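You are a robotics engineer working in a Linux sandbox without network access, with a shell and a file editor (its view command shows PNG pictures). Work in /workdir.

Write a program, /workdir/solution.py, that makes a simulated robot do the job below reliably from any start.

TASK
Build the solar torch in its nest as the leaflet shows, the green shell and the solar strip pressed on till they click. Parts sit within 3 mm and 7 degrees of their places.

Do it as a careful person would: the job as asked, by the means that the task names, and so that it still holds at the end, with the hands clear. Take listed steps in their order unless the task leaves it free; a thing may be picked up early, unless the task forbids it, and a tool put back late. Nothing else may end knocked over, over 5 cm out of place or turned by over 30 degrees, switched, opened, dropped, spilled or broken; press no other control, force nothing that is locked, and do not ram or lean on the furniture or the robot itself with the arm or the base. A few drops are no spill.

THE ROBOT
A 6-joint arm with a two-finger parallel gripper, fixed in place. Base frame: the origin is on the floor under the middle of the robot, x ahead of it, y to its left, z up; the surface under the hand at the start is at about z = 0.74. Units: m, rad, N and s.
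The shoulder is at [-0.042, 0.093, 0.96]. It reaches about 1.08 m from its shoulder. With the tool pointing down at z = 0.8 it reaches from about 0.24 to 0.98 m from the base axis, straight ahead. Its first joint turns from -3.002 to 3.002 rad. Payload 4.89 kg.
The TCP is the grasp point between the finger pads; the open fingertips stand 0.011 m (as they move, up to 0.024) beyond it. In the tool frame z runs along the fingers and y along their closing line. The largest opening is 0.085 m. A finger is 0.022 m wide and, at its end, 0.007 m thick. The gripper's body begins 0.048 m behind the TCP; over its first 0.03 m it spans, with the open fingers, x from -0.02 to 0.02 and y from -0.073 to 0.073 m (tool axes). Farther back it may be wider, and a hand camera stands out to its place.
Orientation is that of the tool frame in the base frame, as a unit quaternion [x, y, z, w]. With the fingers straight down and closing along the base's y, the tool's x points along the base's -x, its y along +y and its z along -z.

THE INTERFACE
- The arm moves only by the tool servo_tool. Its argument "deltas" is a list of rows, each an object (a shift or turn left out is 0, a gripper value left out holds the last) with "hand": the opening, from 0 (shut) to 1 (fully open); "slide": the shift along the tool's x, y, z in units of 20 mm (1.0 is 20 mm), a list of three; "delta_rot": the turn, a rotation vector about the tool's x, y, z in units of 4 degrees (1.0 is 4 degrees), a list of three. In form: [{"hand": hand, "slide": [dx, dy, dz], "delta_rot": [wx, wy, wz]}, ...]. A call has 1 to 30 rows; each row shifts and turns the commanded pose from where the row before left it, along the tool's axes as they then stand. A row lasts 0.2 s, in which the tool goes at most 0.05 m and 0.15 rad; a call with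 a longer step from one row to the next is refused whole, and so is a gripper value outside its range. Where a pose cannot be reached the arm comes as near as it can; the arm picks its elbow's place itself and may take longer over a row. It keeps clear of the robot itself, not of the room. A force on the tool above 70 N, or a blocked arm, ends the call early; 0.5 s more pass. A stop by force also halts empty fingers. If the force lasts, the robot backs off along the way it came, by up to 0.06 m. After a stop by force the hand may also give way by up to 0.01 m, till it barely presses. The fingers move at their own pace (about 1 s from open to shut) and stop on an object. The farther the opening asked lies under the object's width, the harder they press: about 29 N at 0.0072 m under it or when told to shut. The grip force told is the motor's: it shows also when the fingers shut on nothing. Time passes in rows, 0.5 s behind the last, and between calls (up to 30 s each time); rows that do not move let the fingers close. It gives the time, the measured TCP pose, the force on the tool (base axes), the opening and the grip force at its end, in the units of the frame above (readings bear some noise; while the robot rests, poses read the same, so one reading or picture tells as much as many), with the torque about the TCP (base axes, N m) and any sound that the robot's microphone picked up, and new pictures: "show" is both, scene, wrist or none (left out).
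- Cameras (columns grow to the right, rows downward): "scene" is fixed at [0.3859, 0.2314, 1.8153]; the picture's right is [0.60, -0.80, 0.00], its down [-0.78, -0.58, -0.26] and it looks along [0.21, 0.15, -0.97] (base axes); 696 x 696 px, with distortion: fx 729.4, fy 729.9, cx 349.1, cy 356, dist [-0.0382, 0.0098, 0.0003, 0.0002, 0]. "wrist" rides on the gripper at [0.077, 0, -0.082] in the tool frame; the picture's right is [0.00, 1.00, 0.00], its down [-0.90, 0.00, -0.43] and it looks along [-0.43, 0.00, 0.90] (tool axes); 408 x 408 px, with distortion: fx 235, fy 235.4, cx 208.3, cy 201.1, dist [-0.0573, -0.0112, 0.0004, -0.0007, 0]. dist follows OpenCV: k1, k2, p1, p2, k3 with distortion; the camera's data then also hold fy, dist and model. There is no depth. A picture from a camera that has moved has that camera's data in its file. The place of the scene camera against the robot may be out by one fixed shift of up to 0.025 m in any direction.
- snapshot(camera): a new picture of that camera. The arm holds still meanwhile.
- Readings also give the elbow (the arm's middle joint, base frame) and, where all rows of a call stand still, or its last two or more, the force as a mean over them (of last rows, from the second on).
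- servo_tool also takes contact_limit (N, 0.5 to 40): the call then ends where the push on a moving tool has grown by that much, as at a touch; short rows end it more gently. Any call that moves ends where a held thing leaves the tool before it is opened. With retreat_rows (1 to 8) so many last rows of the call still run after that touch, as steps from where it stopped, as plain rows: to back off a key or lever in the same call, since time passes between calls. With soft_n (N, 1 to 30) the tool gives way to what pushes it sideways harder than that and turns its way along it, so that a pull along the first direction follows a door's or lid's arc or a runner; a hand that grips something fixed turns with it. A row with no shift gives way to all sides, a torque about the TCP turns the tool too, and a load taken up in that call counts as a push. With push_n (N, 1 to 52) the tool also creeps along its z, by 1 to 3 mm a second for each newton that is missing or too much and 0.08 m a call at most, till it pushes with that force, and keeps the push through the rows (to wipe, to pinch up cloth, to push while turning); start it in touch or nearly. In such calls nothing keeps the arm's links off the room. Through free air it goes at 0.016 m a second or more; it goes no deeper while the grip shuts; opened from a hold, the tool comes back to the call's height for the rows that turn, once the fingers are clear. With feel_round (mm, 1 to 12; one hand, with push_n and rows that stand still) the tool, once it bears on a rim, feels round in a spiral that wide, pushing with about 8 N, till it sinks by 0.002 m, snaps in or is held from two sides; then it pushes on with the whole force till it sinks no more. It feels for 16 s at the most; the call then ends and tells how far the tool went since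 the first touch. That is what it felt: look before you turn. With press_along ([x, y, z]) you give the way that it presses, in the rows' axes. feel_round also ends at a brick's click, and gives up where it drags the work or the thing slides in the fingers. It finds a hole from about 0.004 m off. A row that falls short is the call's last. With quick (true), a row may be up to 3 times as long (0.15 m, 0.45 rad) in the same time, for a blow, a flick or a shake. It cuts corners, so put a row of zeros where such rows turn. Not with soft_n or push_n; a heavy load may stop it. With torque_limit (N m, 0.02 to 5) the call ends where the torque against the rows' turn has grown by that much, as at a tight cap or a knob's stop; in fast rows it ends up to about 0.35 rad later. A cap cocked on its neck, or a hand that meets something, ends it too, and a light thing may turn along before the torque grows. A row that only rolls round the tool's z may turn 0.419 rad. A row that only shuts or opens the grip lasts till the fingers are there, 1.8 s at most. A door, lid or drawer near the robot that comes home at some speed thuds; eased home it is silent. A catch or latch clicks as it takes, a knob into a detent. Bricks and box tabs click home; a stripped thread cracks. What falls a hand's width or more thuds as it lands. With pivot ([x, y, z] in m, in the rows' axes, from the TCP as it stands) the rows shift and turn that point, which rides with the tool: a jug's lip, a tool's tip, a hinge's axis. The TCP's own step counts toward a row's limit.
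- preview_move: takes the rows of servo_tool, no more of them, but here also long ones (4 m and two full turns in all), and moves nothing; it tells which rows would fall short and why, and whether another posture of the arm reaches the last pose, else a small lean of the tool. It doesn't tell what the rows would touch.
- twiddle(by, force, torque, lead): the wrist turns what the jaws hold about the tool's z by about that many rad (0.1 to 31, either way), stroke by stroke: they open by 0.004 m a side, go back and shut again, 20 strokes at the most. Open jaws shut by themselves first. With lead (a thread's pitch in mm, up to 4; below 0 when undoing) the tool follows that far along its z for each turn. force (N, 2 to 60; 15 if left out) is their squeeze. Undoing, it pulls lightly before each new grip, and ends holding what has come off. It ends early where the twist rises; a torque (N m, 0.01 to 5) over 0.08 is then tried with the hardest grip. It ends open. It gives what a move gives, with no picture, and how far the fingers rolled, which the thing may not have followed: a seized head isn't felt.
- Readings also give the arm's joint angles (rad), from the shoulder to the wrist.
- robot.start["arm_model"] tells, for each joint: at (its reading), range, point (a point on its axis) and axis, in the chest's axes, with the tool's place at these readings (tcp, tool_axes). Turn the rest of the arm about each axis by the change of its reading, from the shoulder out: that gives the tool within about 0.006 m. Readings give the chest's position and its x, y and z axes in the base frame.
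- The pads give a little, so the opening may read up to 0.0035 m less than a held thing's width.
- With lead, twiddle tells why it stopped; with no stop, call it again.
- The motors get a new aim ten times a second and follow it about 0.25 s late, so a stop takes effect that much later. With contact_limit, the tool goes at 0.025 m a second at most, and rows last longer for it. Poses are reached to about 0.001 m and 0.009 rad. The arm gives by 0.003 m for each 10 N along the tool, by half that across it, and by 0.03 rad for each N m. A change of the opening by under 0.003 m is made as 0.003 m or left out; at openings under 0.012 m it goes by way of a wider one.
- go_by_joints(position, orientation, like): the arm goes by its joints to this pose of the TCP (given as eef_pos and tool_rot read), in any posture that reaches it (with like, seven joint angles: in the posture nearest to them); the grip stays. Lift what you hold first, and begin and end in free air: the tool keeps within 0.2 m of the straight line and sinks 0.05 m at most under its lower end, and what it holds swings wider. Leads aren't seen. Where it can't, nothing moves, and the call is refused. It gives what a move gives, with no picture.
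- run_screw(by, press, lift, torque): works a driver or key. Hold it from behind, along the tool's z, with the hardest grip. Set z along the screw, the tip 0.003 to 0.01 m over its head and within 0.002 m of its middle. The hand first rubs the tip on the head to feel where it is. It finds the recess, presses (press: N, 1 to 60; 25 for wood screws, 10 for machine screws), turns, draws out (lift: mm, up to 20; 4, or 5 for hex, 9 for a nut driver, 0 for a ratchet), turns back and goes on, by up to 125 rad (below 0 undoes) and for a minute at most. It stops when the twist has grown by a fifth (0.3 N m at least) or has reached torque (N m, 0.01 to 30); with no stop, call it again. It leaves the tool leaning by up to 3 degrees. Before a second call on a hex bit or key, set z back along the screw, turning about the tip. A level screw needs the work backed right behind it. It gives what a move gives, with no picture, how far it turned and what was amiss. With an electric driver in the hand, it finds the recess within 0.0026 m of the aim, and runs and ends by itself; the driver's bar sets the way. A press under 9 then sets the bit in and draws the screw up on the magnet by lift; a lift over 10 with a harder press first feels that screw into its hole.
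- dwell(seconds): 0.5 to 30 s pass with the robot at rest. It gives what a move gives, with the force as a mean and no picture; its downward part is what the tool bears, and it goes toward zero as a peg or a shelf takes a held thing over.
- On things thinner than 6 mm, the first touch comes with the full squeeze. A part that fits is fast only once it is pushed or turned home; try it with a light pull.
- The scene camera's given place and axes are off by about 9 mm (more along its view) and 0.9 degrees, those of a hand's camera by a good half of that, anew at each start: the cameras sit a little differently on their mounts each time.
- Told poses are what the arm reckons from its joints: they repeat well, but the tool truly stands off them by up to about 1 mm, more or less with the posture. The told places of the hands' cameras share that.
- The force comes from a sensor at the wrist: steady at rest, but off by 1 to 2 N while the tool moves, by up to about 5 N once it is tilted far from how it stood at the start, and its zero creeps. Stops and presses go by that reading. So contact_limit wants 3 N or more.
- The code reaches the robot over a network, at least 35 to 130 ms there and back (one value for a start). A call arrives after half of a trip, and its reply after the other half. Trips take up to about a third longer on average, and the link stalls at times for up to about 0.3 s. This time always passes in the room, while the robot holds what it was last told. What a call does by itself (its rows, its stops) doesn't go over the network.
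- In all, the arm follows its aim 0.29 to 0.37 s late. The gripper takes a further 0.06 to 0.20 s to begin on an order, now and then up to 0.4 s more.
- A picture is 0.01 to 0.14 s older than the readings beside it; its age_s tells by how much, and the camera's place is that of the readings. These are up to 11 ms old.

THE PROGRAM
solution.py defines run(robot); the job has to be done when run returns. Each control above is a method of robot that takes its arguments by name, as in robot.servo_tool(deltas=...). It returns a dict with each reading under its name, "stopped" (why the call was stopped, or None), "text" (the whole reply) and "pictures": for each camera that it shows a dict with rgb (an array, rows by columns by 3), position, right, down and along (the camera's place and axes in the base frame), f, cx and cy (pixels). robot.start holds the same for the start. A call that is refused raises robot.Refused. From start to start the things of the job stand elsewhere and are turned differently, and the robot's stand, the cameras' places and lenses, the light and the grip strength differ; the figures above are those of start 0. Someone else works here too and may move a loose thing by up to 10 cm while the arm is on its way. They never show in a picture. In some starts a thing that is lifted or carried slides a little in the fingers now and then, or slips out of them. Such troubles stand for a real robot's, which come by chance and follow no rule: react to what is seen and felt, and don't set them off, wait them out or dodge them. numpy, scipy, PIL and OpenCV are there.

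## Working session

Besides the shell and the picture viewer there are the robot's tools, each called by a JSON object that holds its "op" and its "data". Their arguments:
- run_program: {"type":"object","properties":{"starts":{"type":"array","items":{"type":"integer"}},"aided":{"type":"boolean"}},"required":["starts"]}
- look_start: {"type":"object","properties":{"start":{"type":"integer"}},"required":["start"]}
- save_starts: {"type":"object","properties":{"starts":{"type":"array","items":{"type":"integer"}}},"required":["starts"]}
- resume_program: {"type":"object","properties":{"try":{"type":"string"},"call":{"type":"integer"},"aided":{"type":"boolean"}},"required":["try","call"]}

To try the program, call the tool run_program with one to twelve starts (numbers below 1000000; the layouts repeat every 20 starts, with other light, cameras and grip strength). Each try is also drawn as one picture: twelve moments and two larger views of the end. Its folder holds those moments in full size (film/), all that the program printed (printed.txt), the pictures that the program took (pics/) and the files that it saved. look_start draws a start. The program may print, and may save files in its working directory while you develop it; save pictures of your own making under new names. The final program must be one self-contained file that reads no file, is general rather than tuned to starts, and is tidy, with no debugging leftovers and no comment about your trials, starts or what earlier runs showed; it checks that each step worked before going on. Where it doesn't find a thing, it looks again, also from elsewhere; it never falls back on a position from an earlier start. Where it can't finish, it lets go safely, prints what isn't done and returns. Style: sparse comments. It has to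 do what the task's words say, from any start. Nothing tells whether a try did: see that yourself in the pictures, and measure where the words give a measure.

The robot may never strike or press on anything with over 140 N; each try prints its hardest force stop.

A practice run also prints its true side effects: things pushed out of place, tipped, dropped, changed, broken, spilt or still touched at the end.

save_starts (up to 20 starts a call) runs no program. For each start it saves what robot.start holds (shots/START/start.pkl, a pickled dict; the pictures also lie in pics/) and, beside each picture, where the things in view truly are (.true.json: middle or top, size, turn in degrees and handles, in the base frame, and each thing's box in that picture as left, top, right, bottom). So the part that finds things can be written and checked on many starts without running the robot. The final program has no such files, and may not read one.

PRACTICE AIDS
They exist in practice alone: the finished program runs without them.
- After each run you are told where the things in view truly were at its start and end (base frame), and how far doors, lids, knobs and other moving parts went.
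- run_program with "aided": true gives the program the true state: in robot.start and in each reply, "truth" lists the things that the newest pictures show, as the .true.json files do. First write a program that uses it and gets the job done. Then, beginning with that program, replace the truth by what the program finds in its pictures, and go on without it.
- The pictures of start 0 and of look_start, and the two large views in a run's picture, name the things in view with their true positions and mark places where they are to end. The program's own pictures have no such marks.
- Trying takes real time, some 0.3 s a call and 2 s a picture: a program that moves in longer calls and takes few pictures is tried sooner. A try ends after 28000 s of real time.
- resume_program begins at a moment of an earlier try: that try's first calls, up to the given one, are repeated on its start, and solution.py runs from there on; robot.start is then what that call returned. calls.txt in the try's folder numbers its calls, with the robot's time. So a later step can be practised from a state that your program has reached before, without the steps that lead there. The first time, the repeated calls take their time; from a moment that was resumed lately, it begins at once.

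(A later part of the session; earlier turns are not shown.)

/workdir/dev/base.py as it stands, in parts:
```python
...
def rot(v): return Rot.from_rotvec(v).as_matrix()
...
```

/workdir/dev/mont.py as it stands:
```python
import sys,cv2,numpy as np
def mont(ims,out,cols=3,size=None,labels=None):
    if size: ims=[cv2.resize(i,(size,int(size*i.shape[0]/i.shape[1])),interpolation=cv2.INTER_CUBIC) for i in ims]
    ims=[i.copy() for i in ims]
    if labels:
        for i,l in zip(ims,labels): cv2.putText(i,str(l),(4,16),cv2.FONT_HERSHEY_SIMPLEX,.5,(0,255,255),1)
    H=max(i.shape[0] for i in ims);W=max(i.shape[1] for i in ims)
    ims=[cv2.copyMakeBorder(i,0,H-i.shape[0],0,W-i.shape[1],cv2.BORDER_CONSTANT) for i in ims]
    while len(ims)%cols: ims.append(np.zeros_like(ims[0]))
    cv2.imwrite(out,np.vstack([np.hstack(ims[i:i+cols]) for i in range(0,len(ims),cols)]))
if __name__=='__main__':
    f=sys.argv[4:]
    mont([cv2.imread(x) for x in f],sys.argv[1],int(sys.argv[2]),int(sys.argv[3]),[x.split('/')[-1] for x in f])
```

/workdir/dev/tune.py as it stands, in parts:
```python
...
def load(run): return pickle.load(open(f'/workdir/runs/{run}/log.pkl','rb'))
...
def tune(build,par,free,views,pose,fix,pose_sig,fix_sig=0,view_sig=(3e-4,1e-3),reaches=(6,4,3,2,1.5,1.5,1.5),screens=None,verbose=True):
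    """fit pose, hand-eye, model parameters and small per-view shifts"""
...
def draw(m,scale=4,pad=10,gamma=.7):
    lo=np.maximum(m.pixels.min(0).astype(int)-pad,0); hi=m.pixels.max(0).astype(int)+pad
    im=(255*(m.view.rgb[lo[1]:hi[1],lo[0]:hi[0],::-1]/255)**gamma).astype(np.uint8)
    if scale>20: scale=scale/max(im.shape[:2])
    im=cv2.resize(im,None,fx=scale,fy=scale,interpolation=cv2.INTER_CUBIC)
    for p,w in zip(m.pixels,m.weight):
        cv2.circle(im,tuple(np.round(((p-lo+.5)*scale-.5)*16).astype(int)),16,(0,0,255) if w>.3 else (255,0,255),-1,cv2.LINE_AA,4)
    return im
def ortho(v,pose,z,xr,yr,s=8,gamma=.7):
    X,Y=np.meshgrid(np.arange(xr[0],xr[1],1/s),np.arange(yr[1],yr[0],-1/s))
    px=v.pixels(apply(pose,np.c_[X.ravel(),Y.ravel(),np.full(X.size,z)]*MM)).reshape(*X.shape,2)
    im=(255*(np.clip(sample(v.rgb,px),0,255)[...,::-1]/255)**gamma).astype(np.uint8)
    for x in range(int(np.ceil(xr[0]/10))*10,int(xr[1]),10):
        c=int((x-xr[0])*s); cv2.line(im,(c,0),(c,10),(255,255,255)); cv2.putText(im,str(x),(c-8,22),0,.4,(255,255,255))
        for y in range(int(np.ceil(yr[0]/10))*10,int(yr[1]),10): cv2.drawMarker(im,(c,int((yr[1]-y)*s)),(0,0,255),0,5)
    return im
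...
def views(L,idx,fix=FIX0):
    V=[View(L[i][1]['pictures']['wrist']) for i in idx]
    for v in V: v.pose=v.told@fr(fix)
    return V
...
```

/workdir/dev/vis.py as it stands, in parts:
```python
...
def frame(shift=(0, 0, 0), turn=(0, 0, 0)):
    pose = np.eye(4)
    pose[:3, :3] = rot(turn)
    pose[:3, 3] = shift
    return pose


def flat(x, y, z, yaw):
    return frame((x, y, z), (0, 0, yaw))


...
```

View /workdir/start0/pics/000_scene.png

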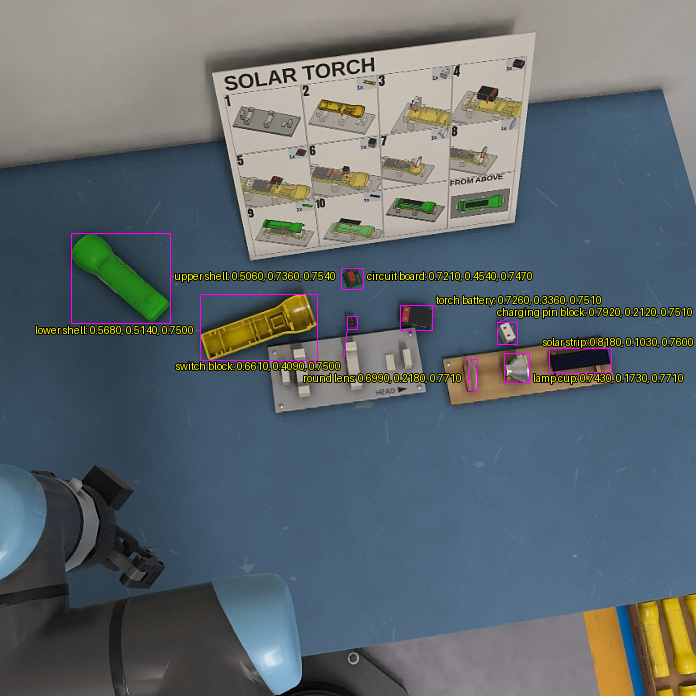

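View /workdir/start0/pics/000_wrist.png

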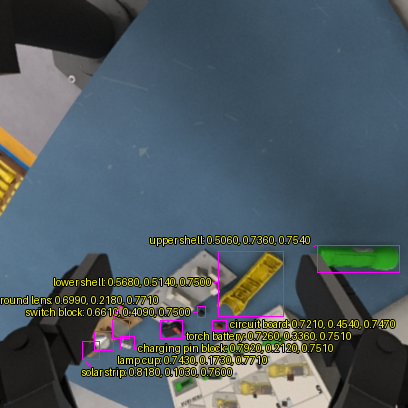

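```bash
cd /workdir/dev; cat > t1.py <<'E'
from tune import *
L=load('006_start0')
ims=[cv2.resize(L[i][1]['pictures']['wrist']['rgb'][...,::-1],None,fx=1.3,fy=1.3,interpolation=cv2.INTER_CUBIC) for i in (76,77,78,79,80,81,82,83,84,85,86,87)]
mont(ims,'../pics/a.png',4)
ims=[cv2.resize(L[i][1]['pictures']['wrist']['rgb'][...,::-1],None,fx=1.3,fy=1.3,interpolation=cv2.INTER_CUBIC) for i in (88,89,90,91,92,93,66,67,68,69,71,75)]
mont(ims,'../pics/b.png',4)
E
python t1.py
```

```text
(no output)
```

View /workdir/pics/a.png

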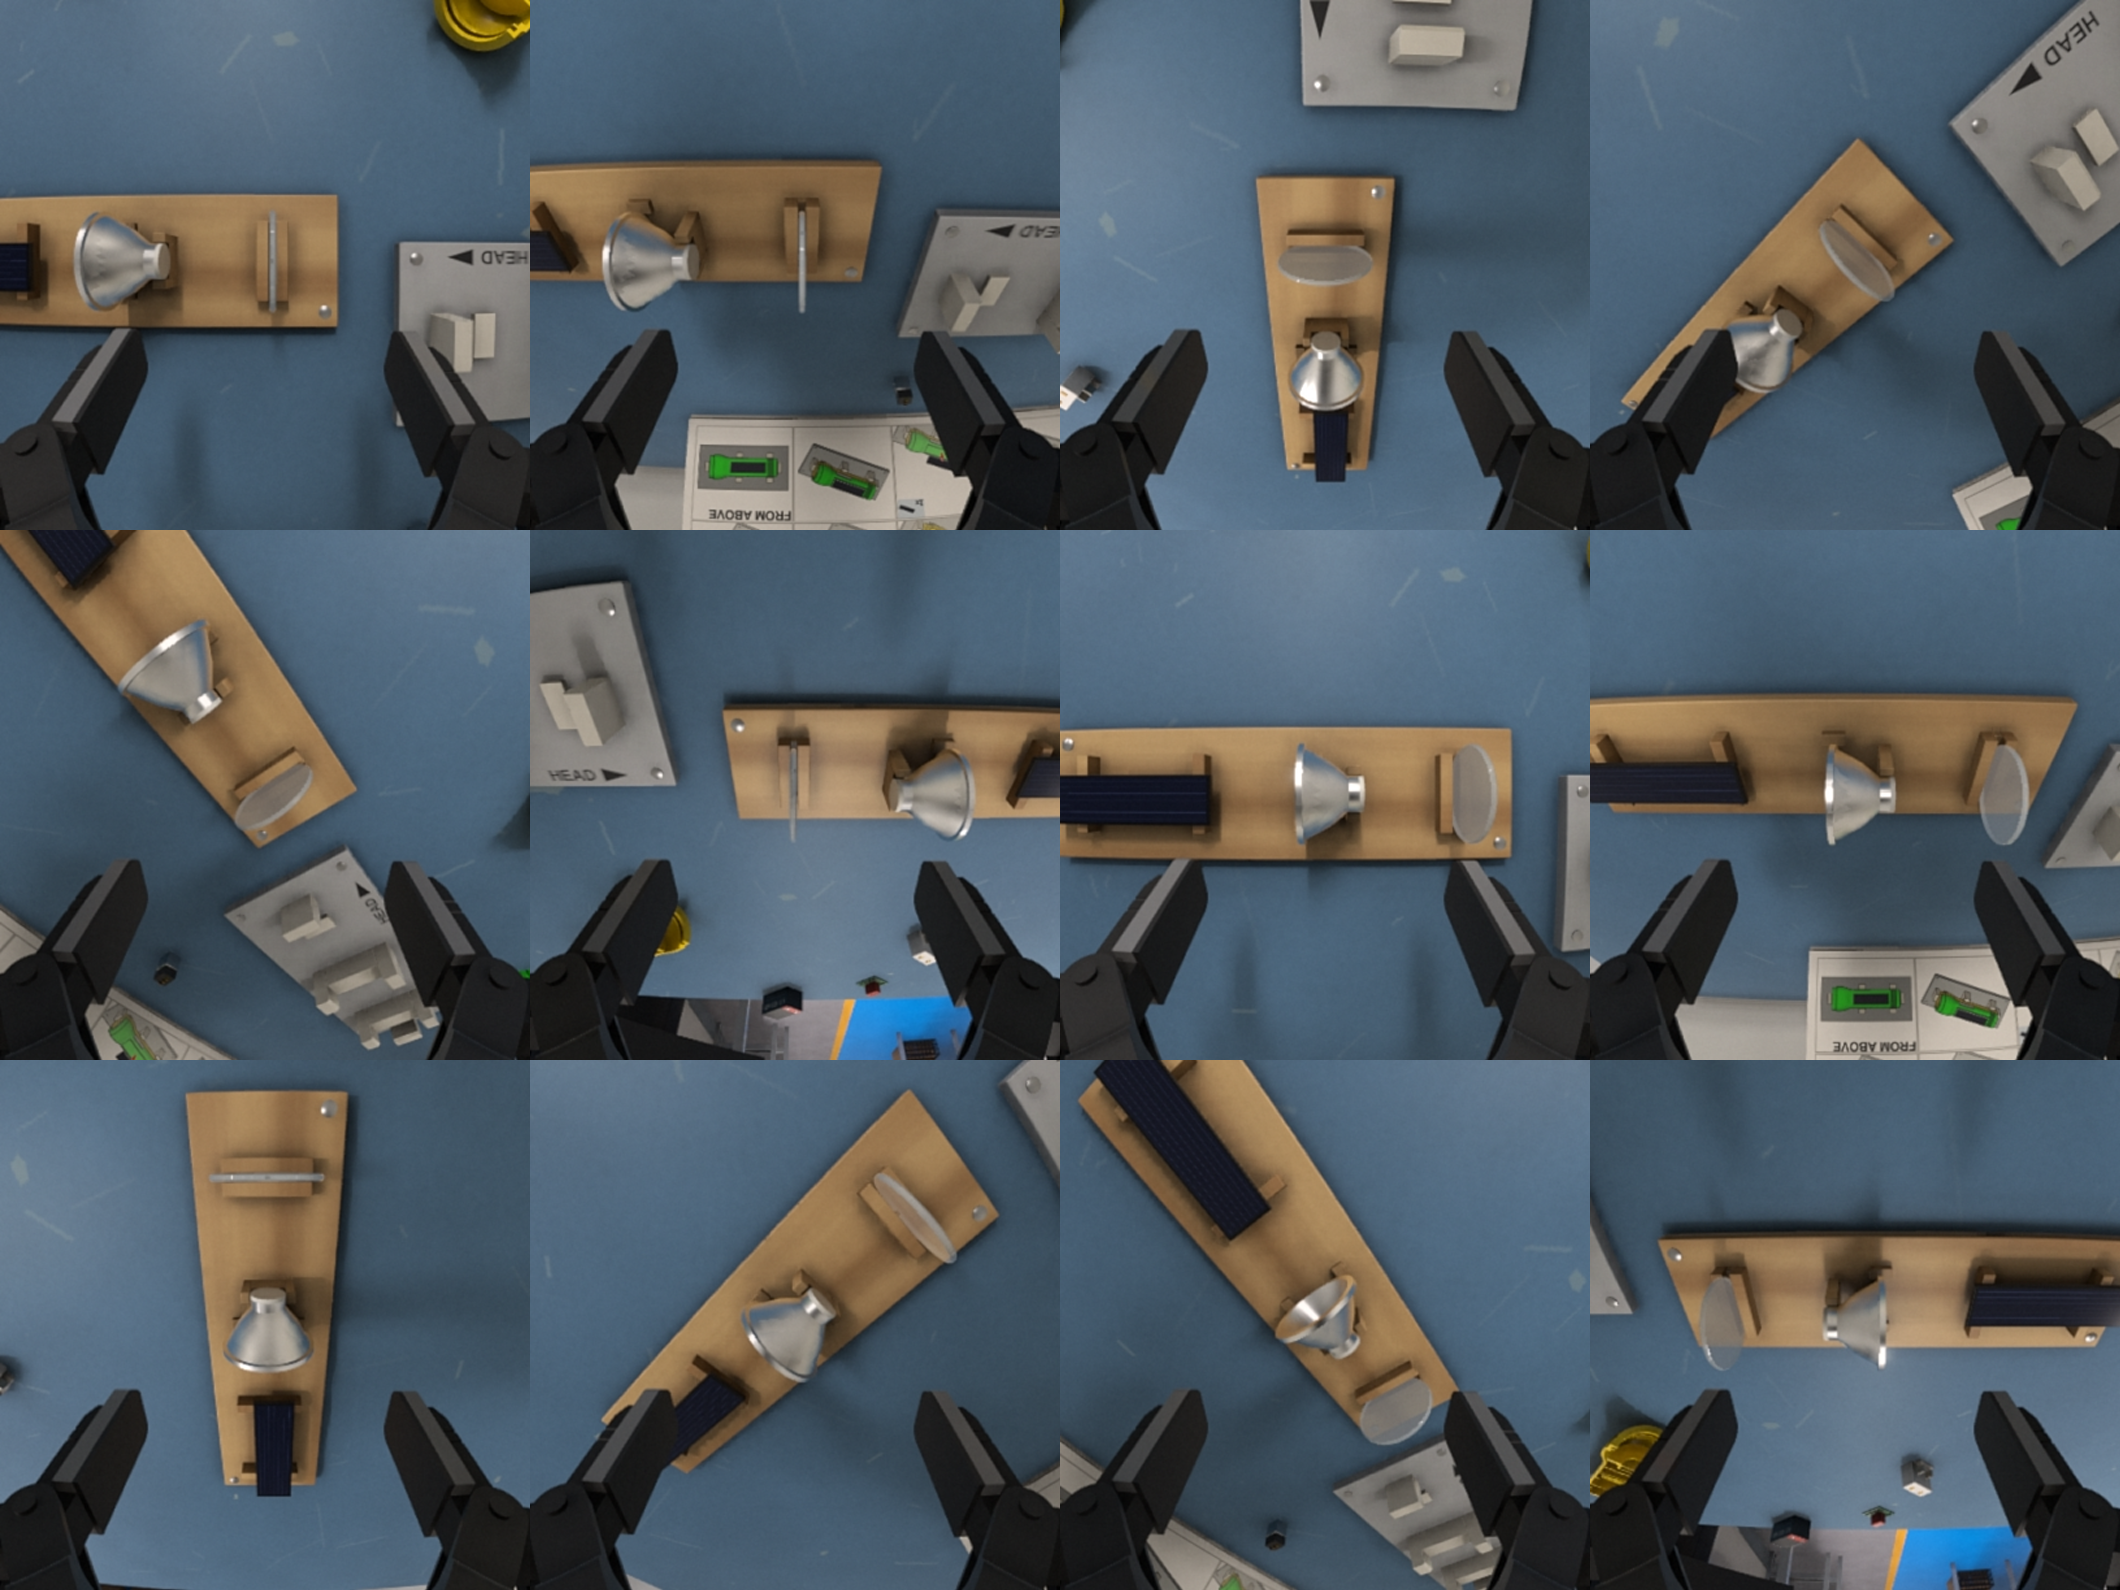

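View /workdir/pics/b.png

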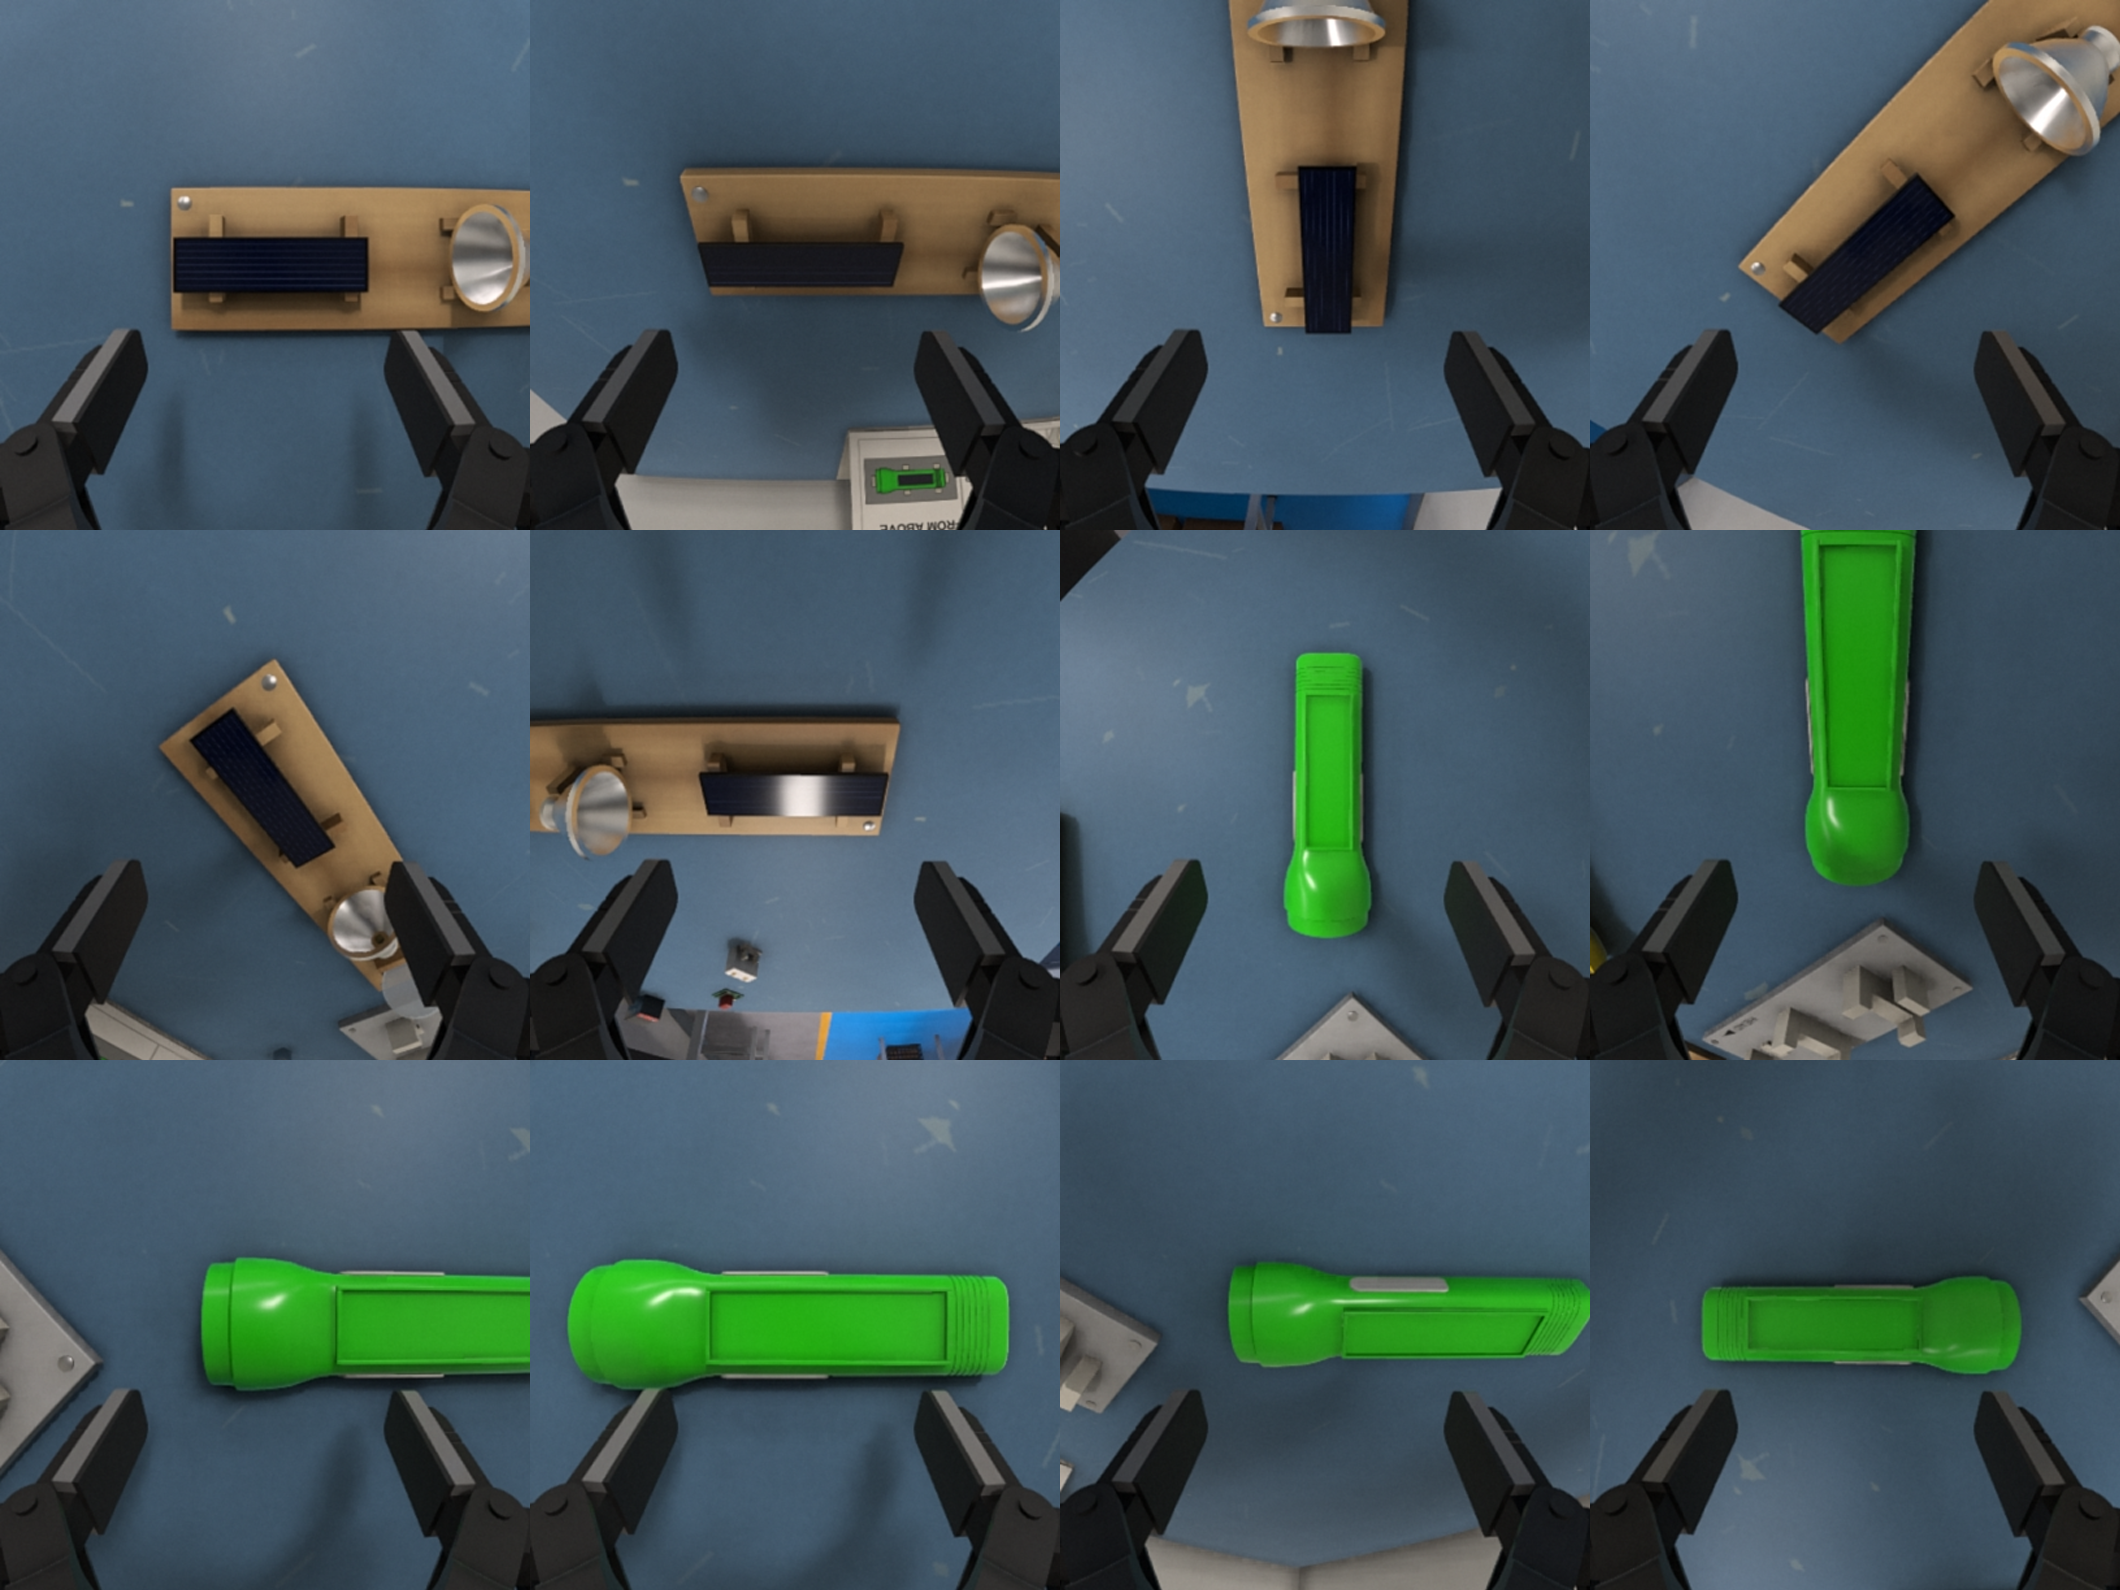

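```bash
cd /workdir/dev; cat > t_rack.py <<'E'
from tune import *
L=load('006_start0'); UP=(0,0,1)
V=views(L,range(76,94))
def disc(x,r,n=24,y=0,z=0): return [(x,y+r*np.cos(a),z+r*np.sin(a)) for a in np.arange(n)*2*np.pi/n]
def ring(x,y,z,r,n=10): return ([(x+r*np.cos(a),y+r*np.sin(a),z) for a in np.linspace(0,2*np.pi,n+1)],UP)
k=dict(view_sig=(1.5e-4,3e-4),screens=fing)
P0=flat(.699,.218,.74,-np.pi/4)
if __name__=='__main__':
    mont([ortho(V[i],P0,6,(-40,230),(-50,50),s=5) for i in (0,6,12)],'../pics/a.png',1)
E
python t_rack.py
```

```text
(no output)
```

View /workdir/pics/a.png

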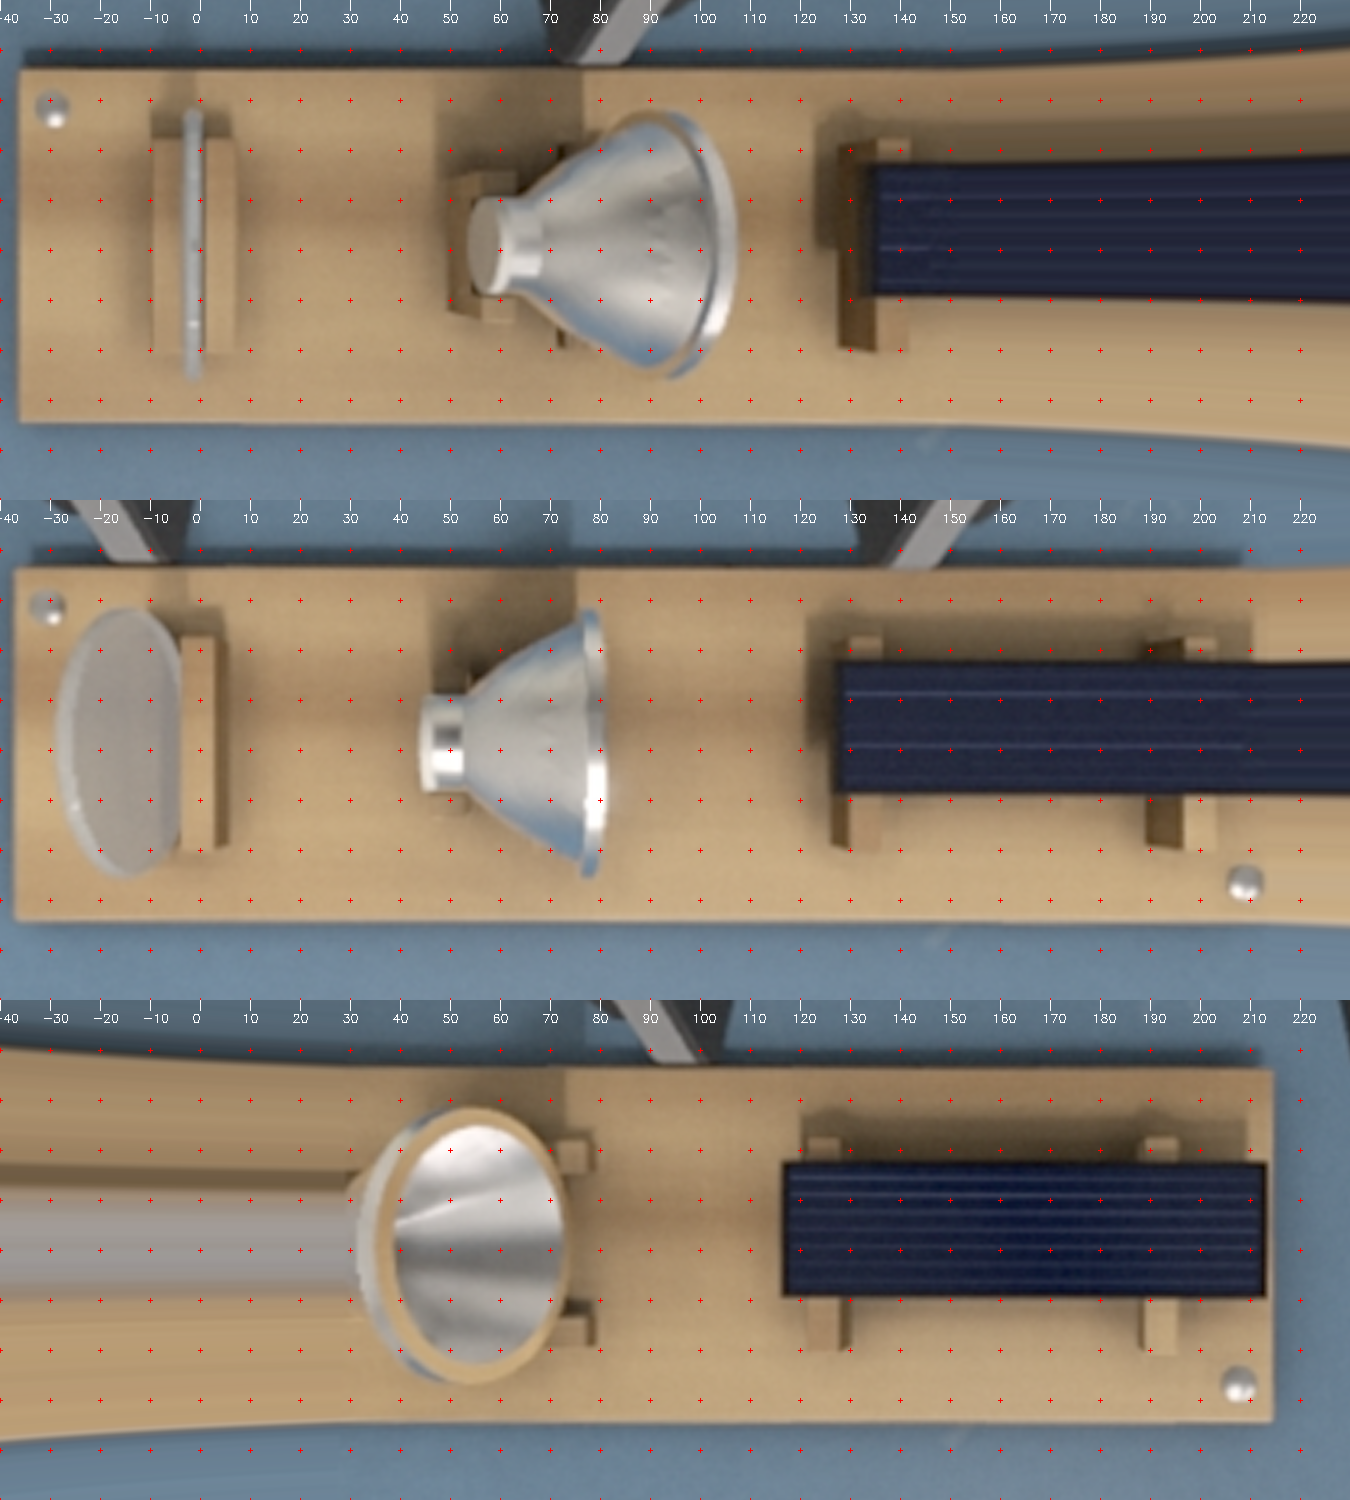

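```bash
cd /workdir/dev; cat > t_rack2.py <<'E'
from t_rack import *
def rack(p):
    H=p['H']
    S=[(box(-p['L'],p['L'],-p['W'],p['W'],0,H),0)]
    for s in (1,-1): S.append((box(p['lx']+s*p['s0'],p['lx']+s*p['s1'],-p['sw'],p['sw'],H,p['sh']),0))
    for x in (p['b0'],p['b1']): S.append((box(x-3,x+3,-p['bw'],p['bw'],H,p['bh']),0))
    S.append((disc(p['Lx']-p['Lt']/2,p['Lr'],32,p['Ly'],p['Lz'])+disc(p['Lx']+p['Lt']/2,p['Lr'],32,p['Ly'],p['Lz']),0))
    y,z=p['Cy'],p['Cz']
    S.append((disc(p['c0'],p['nr'],16,y,z)+disc(p['c1'],p['nr'],16,y,z),0))
    S.append((disc(p['c1'],p['r1'],32,y,z)+disc((p['c1']+p['c2'])/2,p['rm'],32,y,z)+disc(p['c2'],p['r2'],32,y,z),0))
    S.append((disc(p['c2'],p['R'],32,y,z)+disc(p['c3'],p['R'],32,y,z),0))
    b=box(-p['Sl'],p['Sl'],-p['Sw'],p['Sw'],p['bh'],p['St'])
    b=b@rot((0,0,p['Sa']*.01)).T+[p['Sx'],p['Sy'],0]
    S.append((b,0))
    return S,[]
par=dict(H=6,L=125,W=35,lx=-90,s0=1.6,s1=7,sw=19,sh=22,b0=41,b1=105,bw=19.5,bh=18,Lx=-90,Lt=2,Lr=22.5,Ly=0,Lz=31,Cy=0,Cz=31,c0=-40.5,c1=-34,c2=-15,c3=-12.5,nr=8,r1=8.2,rm=15,r2=20,R=22.5,Sl=44,Sw=12.5,St=21,Sa=0,Sx=79,Sy=2)
pose=P0@frame((.089,.001,0))
pose,fix,par,M=tune(rack,par,list(par),V,pose,FIX0,[.01,.01,1e-5,0,0,.02],reaches=(4,3,2,2,1.5,1.5),**k)
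mont([draw(M[i],950) for i in (1,7,9,11)],'../pics/a.png',2)
pickle.dump((pose,par),open('rack0.pkl','wb'))
E
time python t_rack2.py
```

```text
med [0.165 0.197 0.159 0.117 0.114 0.217 0.148 0.189 0.144 0.139 0.164 0.166 0.114 0.181 0.146 0.137 0.113 0.189]
pose [762.405 155.594 740.002] [  0.      0.    -45.069] fix [ 1.8 -1.5 10.6 -7.3  1.2 -4.4] sd [0. 0. 0. 0. 0. 0.]
H=7.54(0.08), L=125.16(0.06), W=35.05(0.02), lx=-90.19(0.06), s0=1.10(0.09), s1=7.77(0.04), sw=19.99(0.07), sh=16.48(0.14), b0=39.12(0.08), b1=102.88(0.18), bw=19.91(0.08), bh=17.93(0.11), Lx=-90.25(0.06), Lt=2.31(0.05), Lr=22.32(0.09), Ly=0.18(0.08), Lz=30.64(0.14), Cy=0.12(0.03), Cz=30.84(0.07), c0=-41.19(0.06), c1=-34.51(0.08), c2=-15.52(0.06), c3=-13.02(0.05), nr=8.06(0.06), r1=8.30(0.12), rm=15.63(0.08), r2=20.56(0.07), R=22.74(0.04), Sl=43.42(0.12), Sw=12.33(0.04), St=20.66(0.11), Sa=-0.12(0.11), Sx=77.65(0.13), Sy=3.09(0.03)
view shifts rms [0.144 0.149 0.122 0.092 0.099 0.064]
real	0m9.518s
user	0m18.221s
sys	0m0.434s
```

View /workdir/pics/a.png

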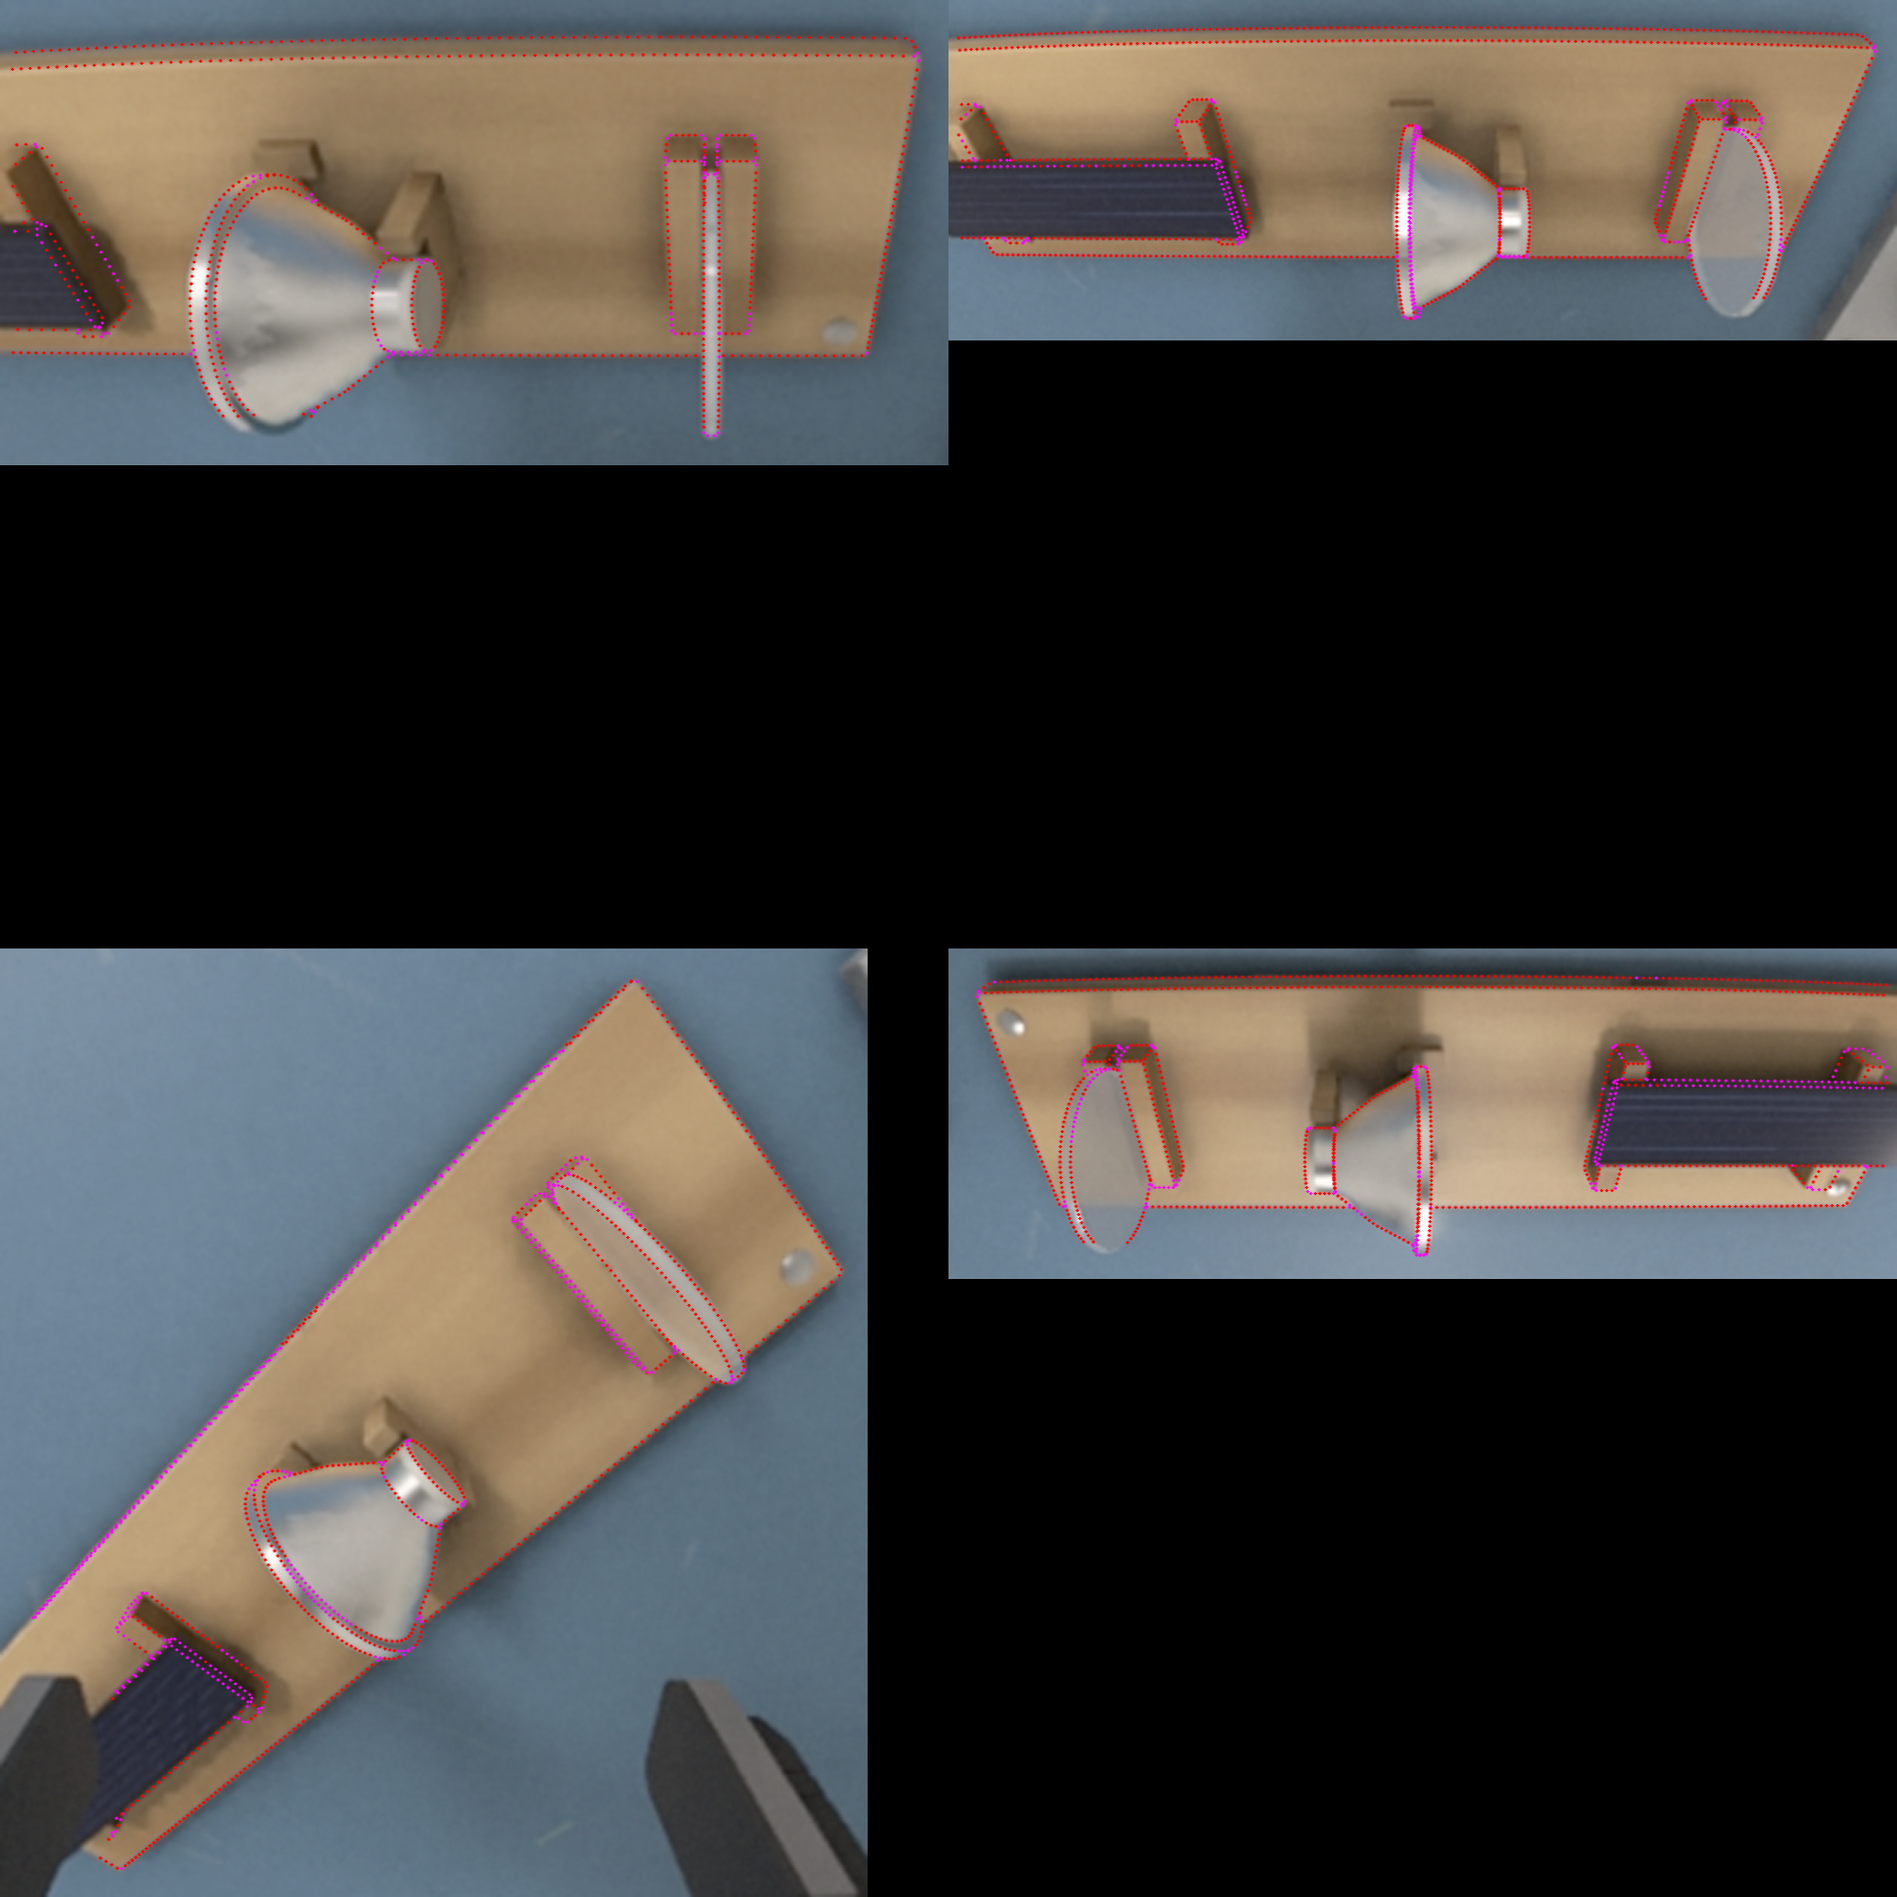

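```bash
cd /workdir/dev; cat > t_up.py <<'E'
from tune import *
L=load('006_start0'); UP=(0,0,1)
V=views(L,range(66,76))
P0=flat(.352,.401,.74,0)
if __name__=='__main__':
    mont([ortho(V[i],P0,z,(-95,95),(-35,35),s=7,gamma=1) for i,z in ((2,19),(3,19),(4,19))],'../pics/a.png',1)
E
python t_up.py
```

```text
(no output)
```

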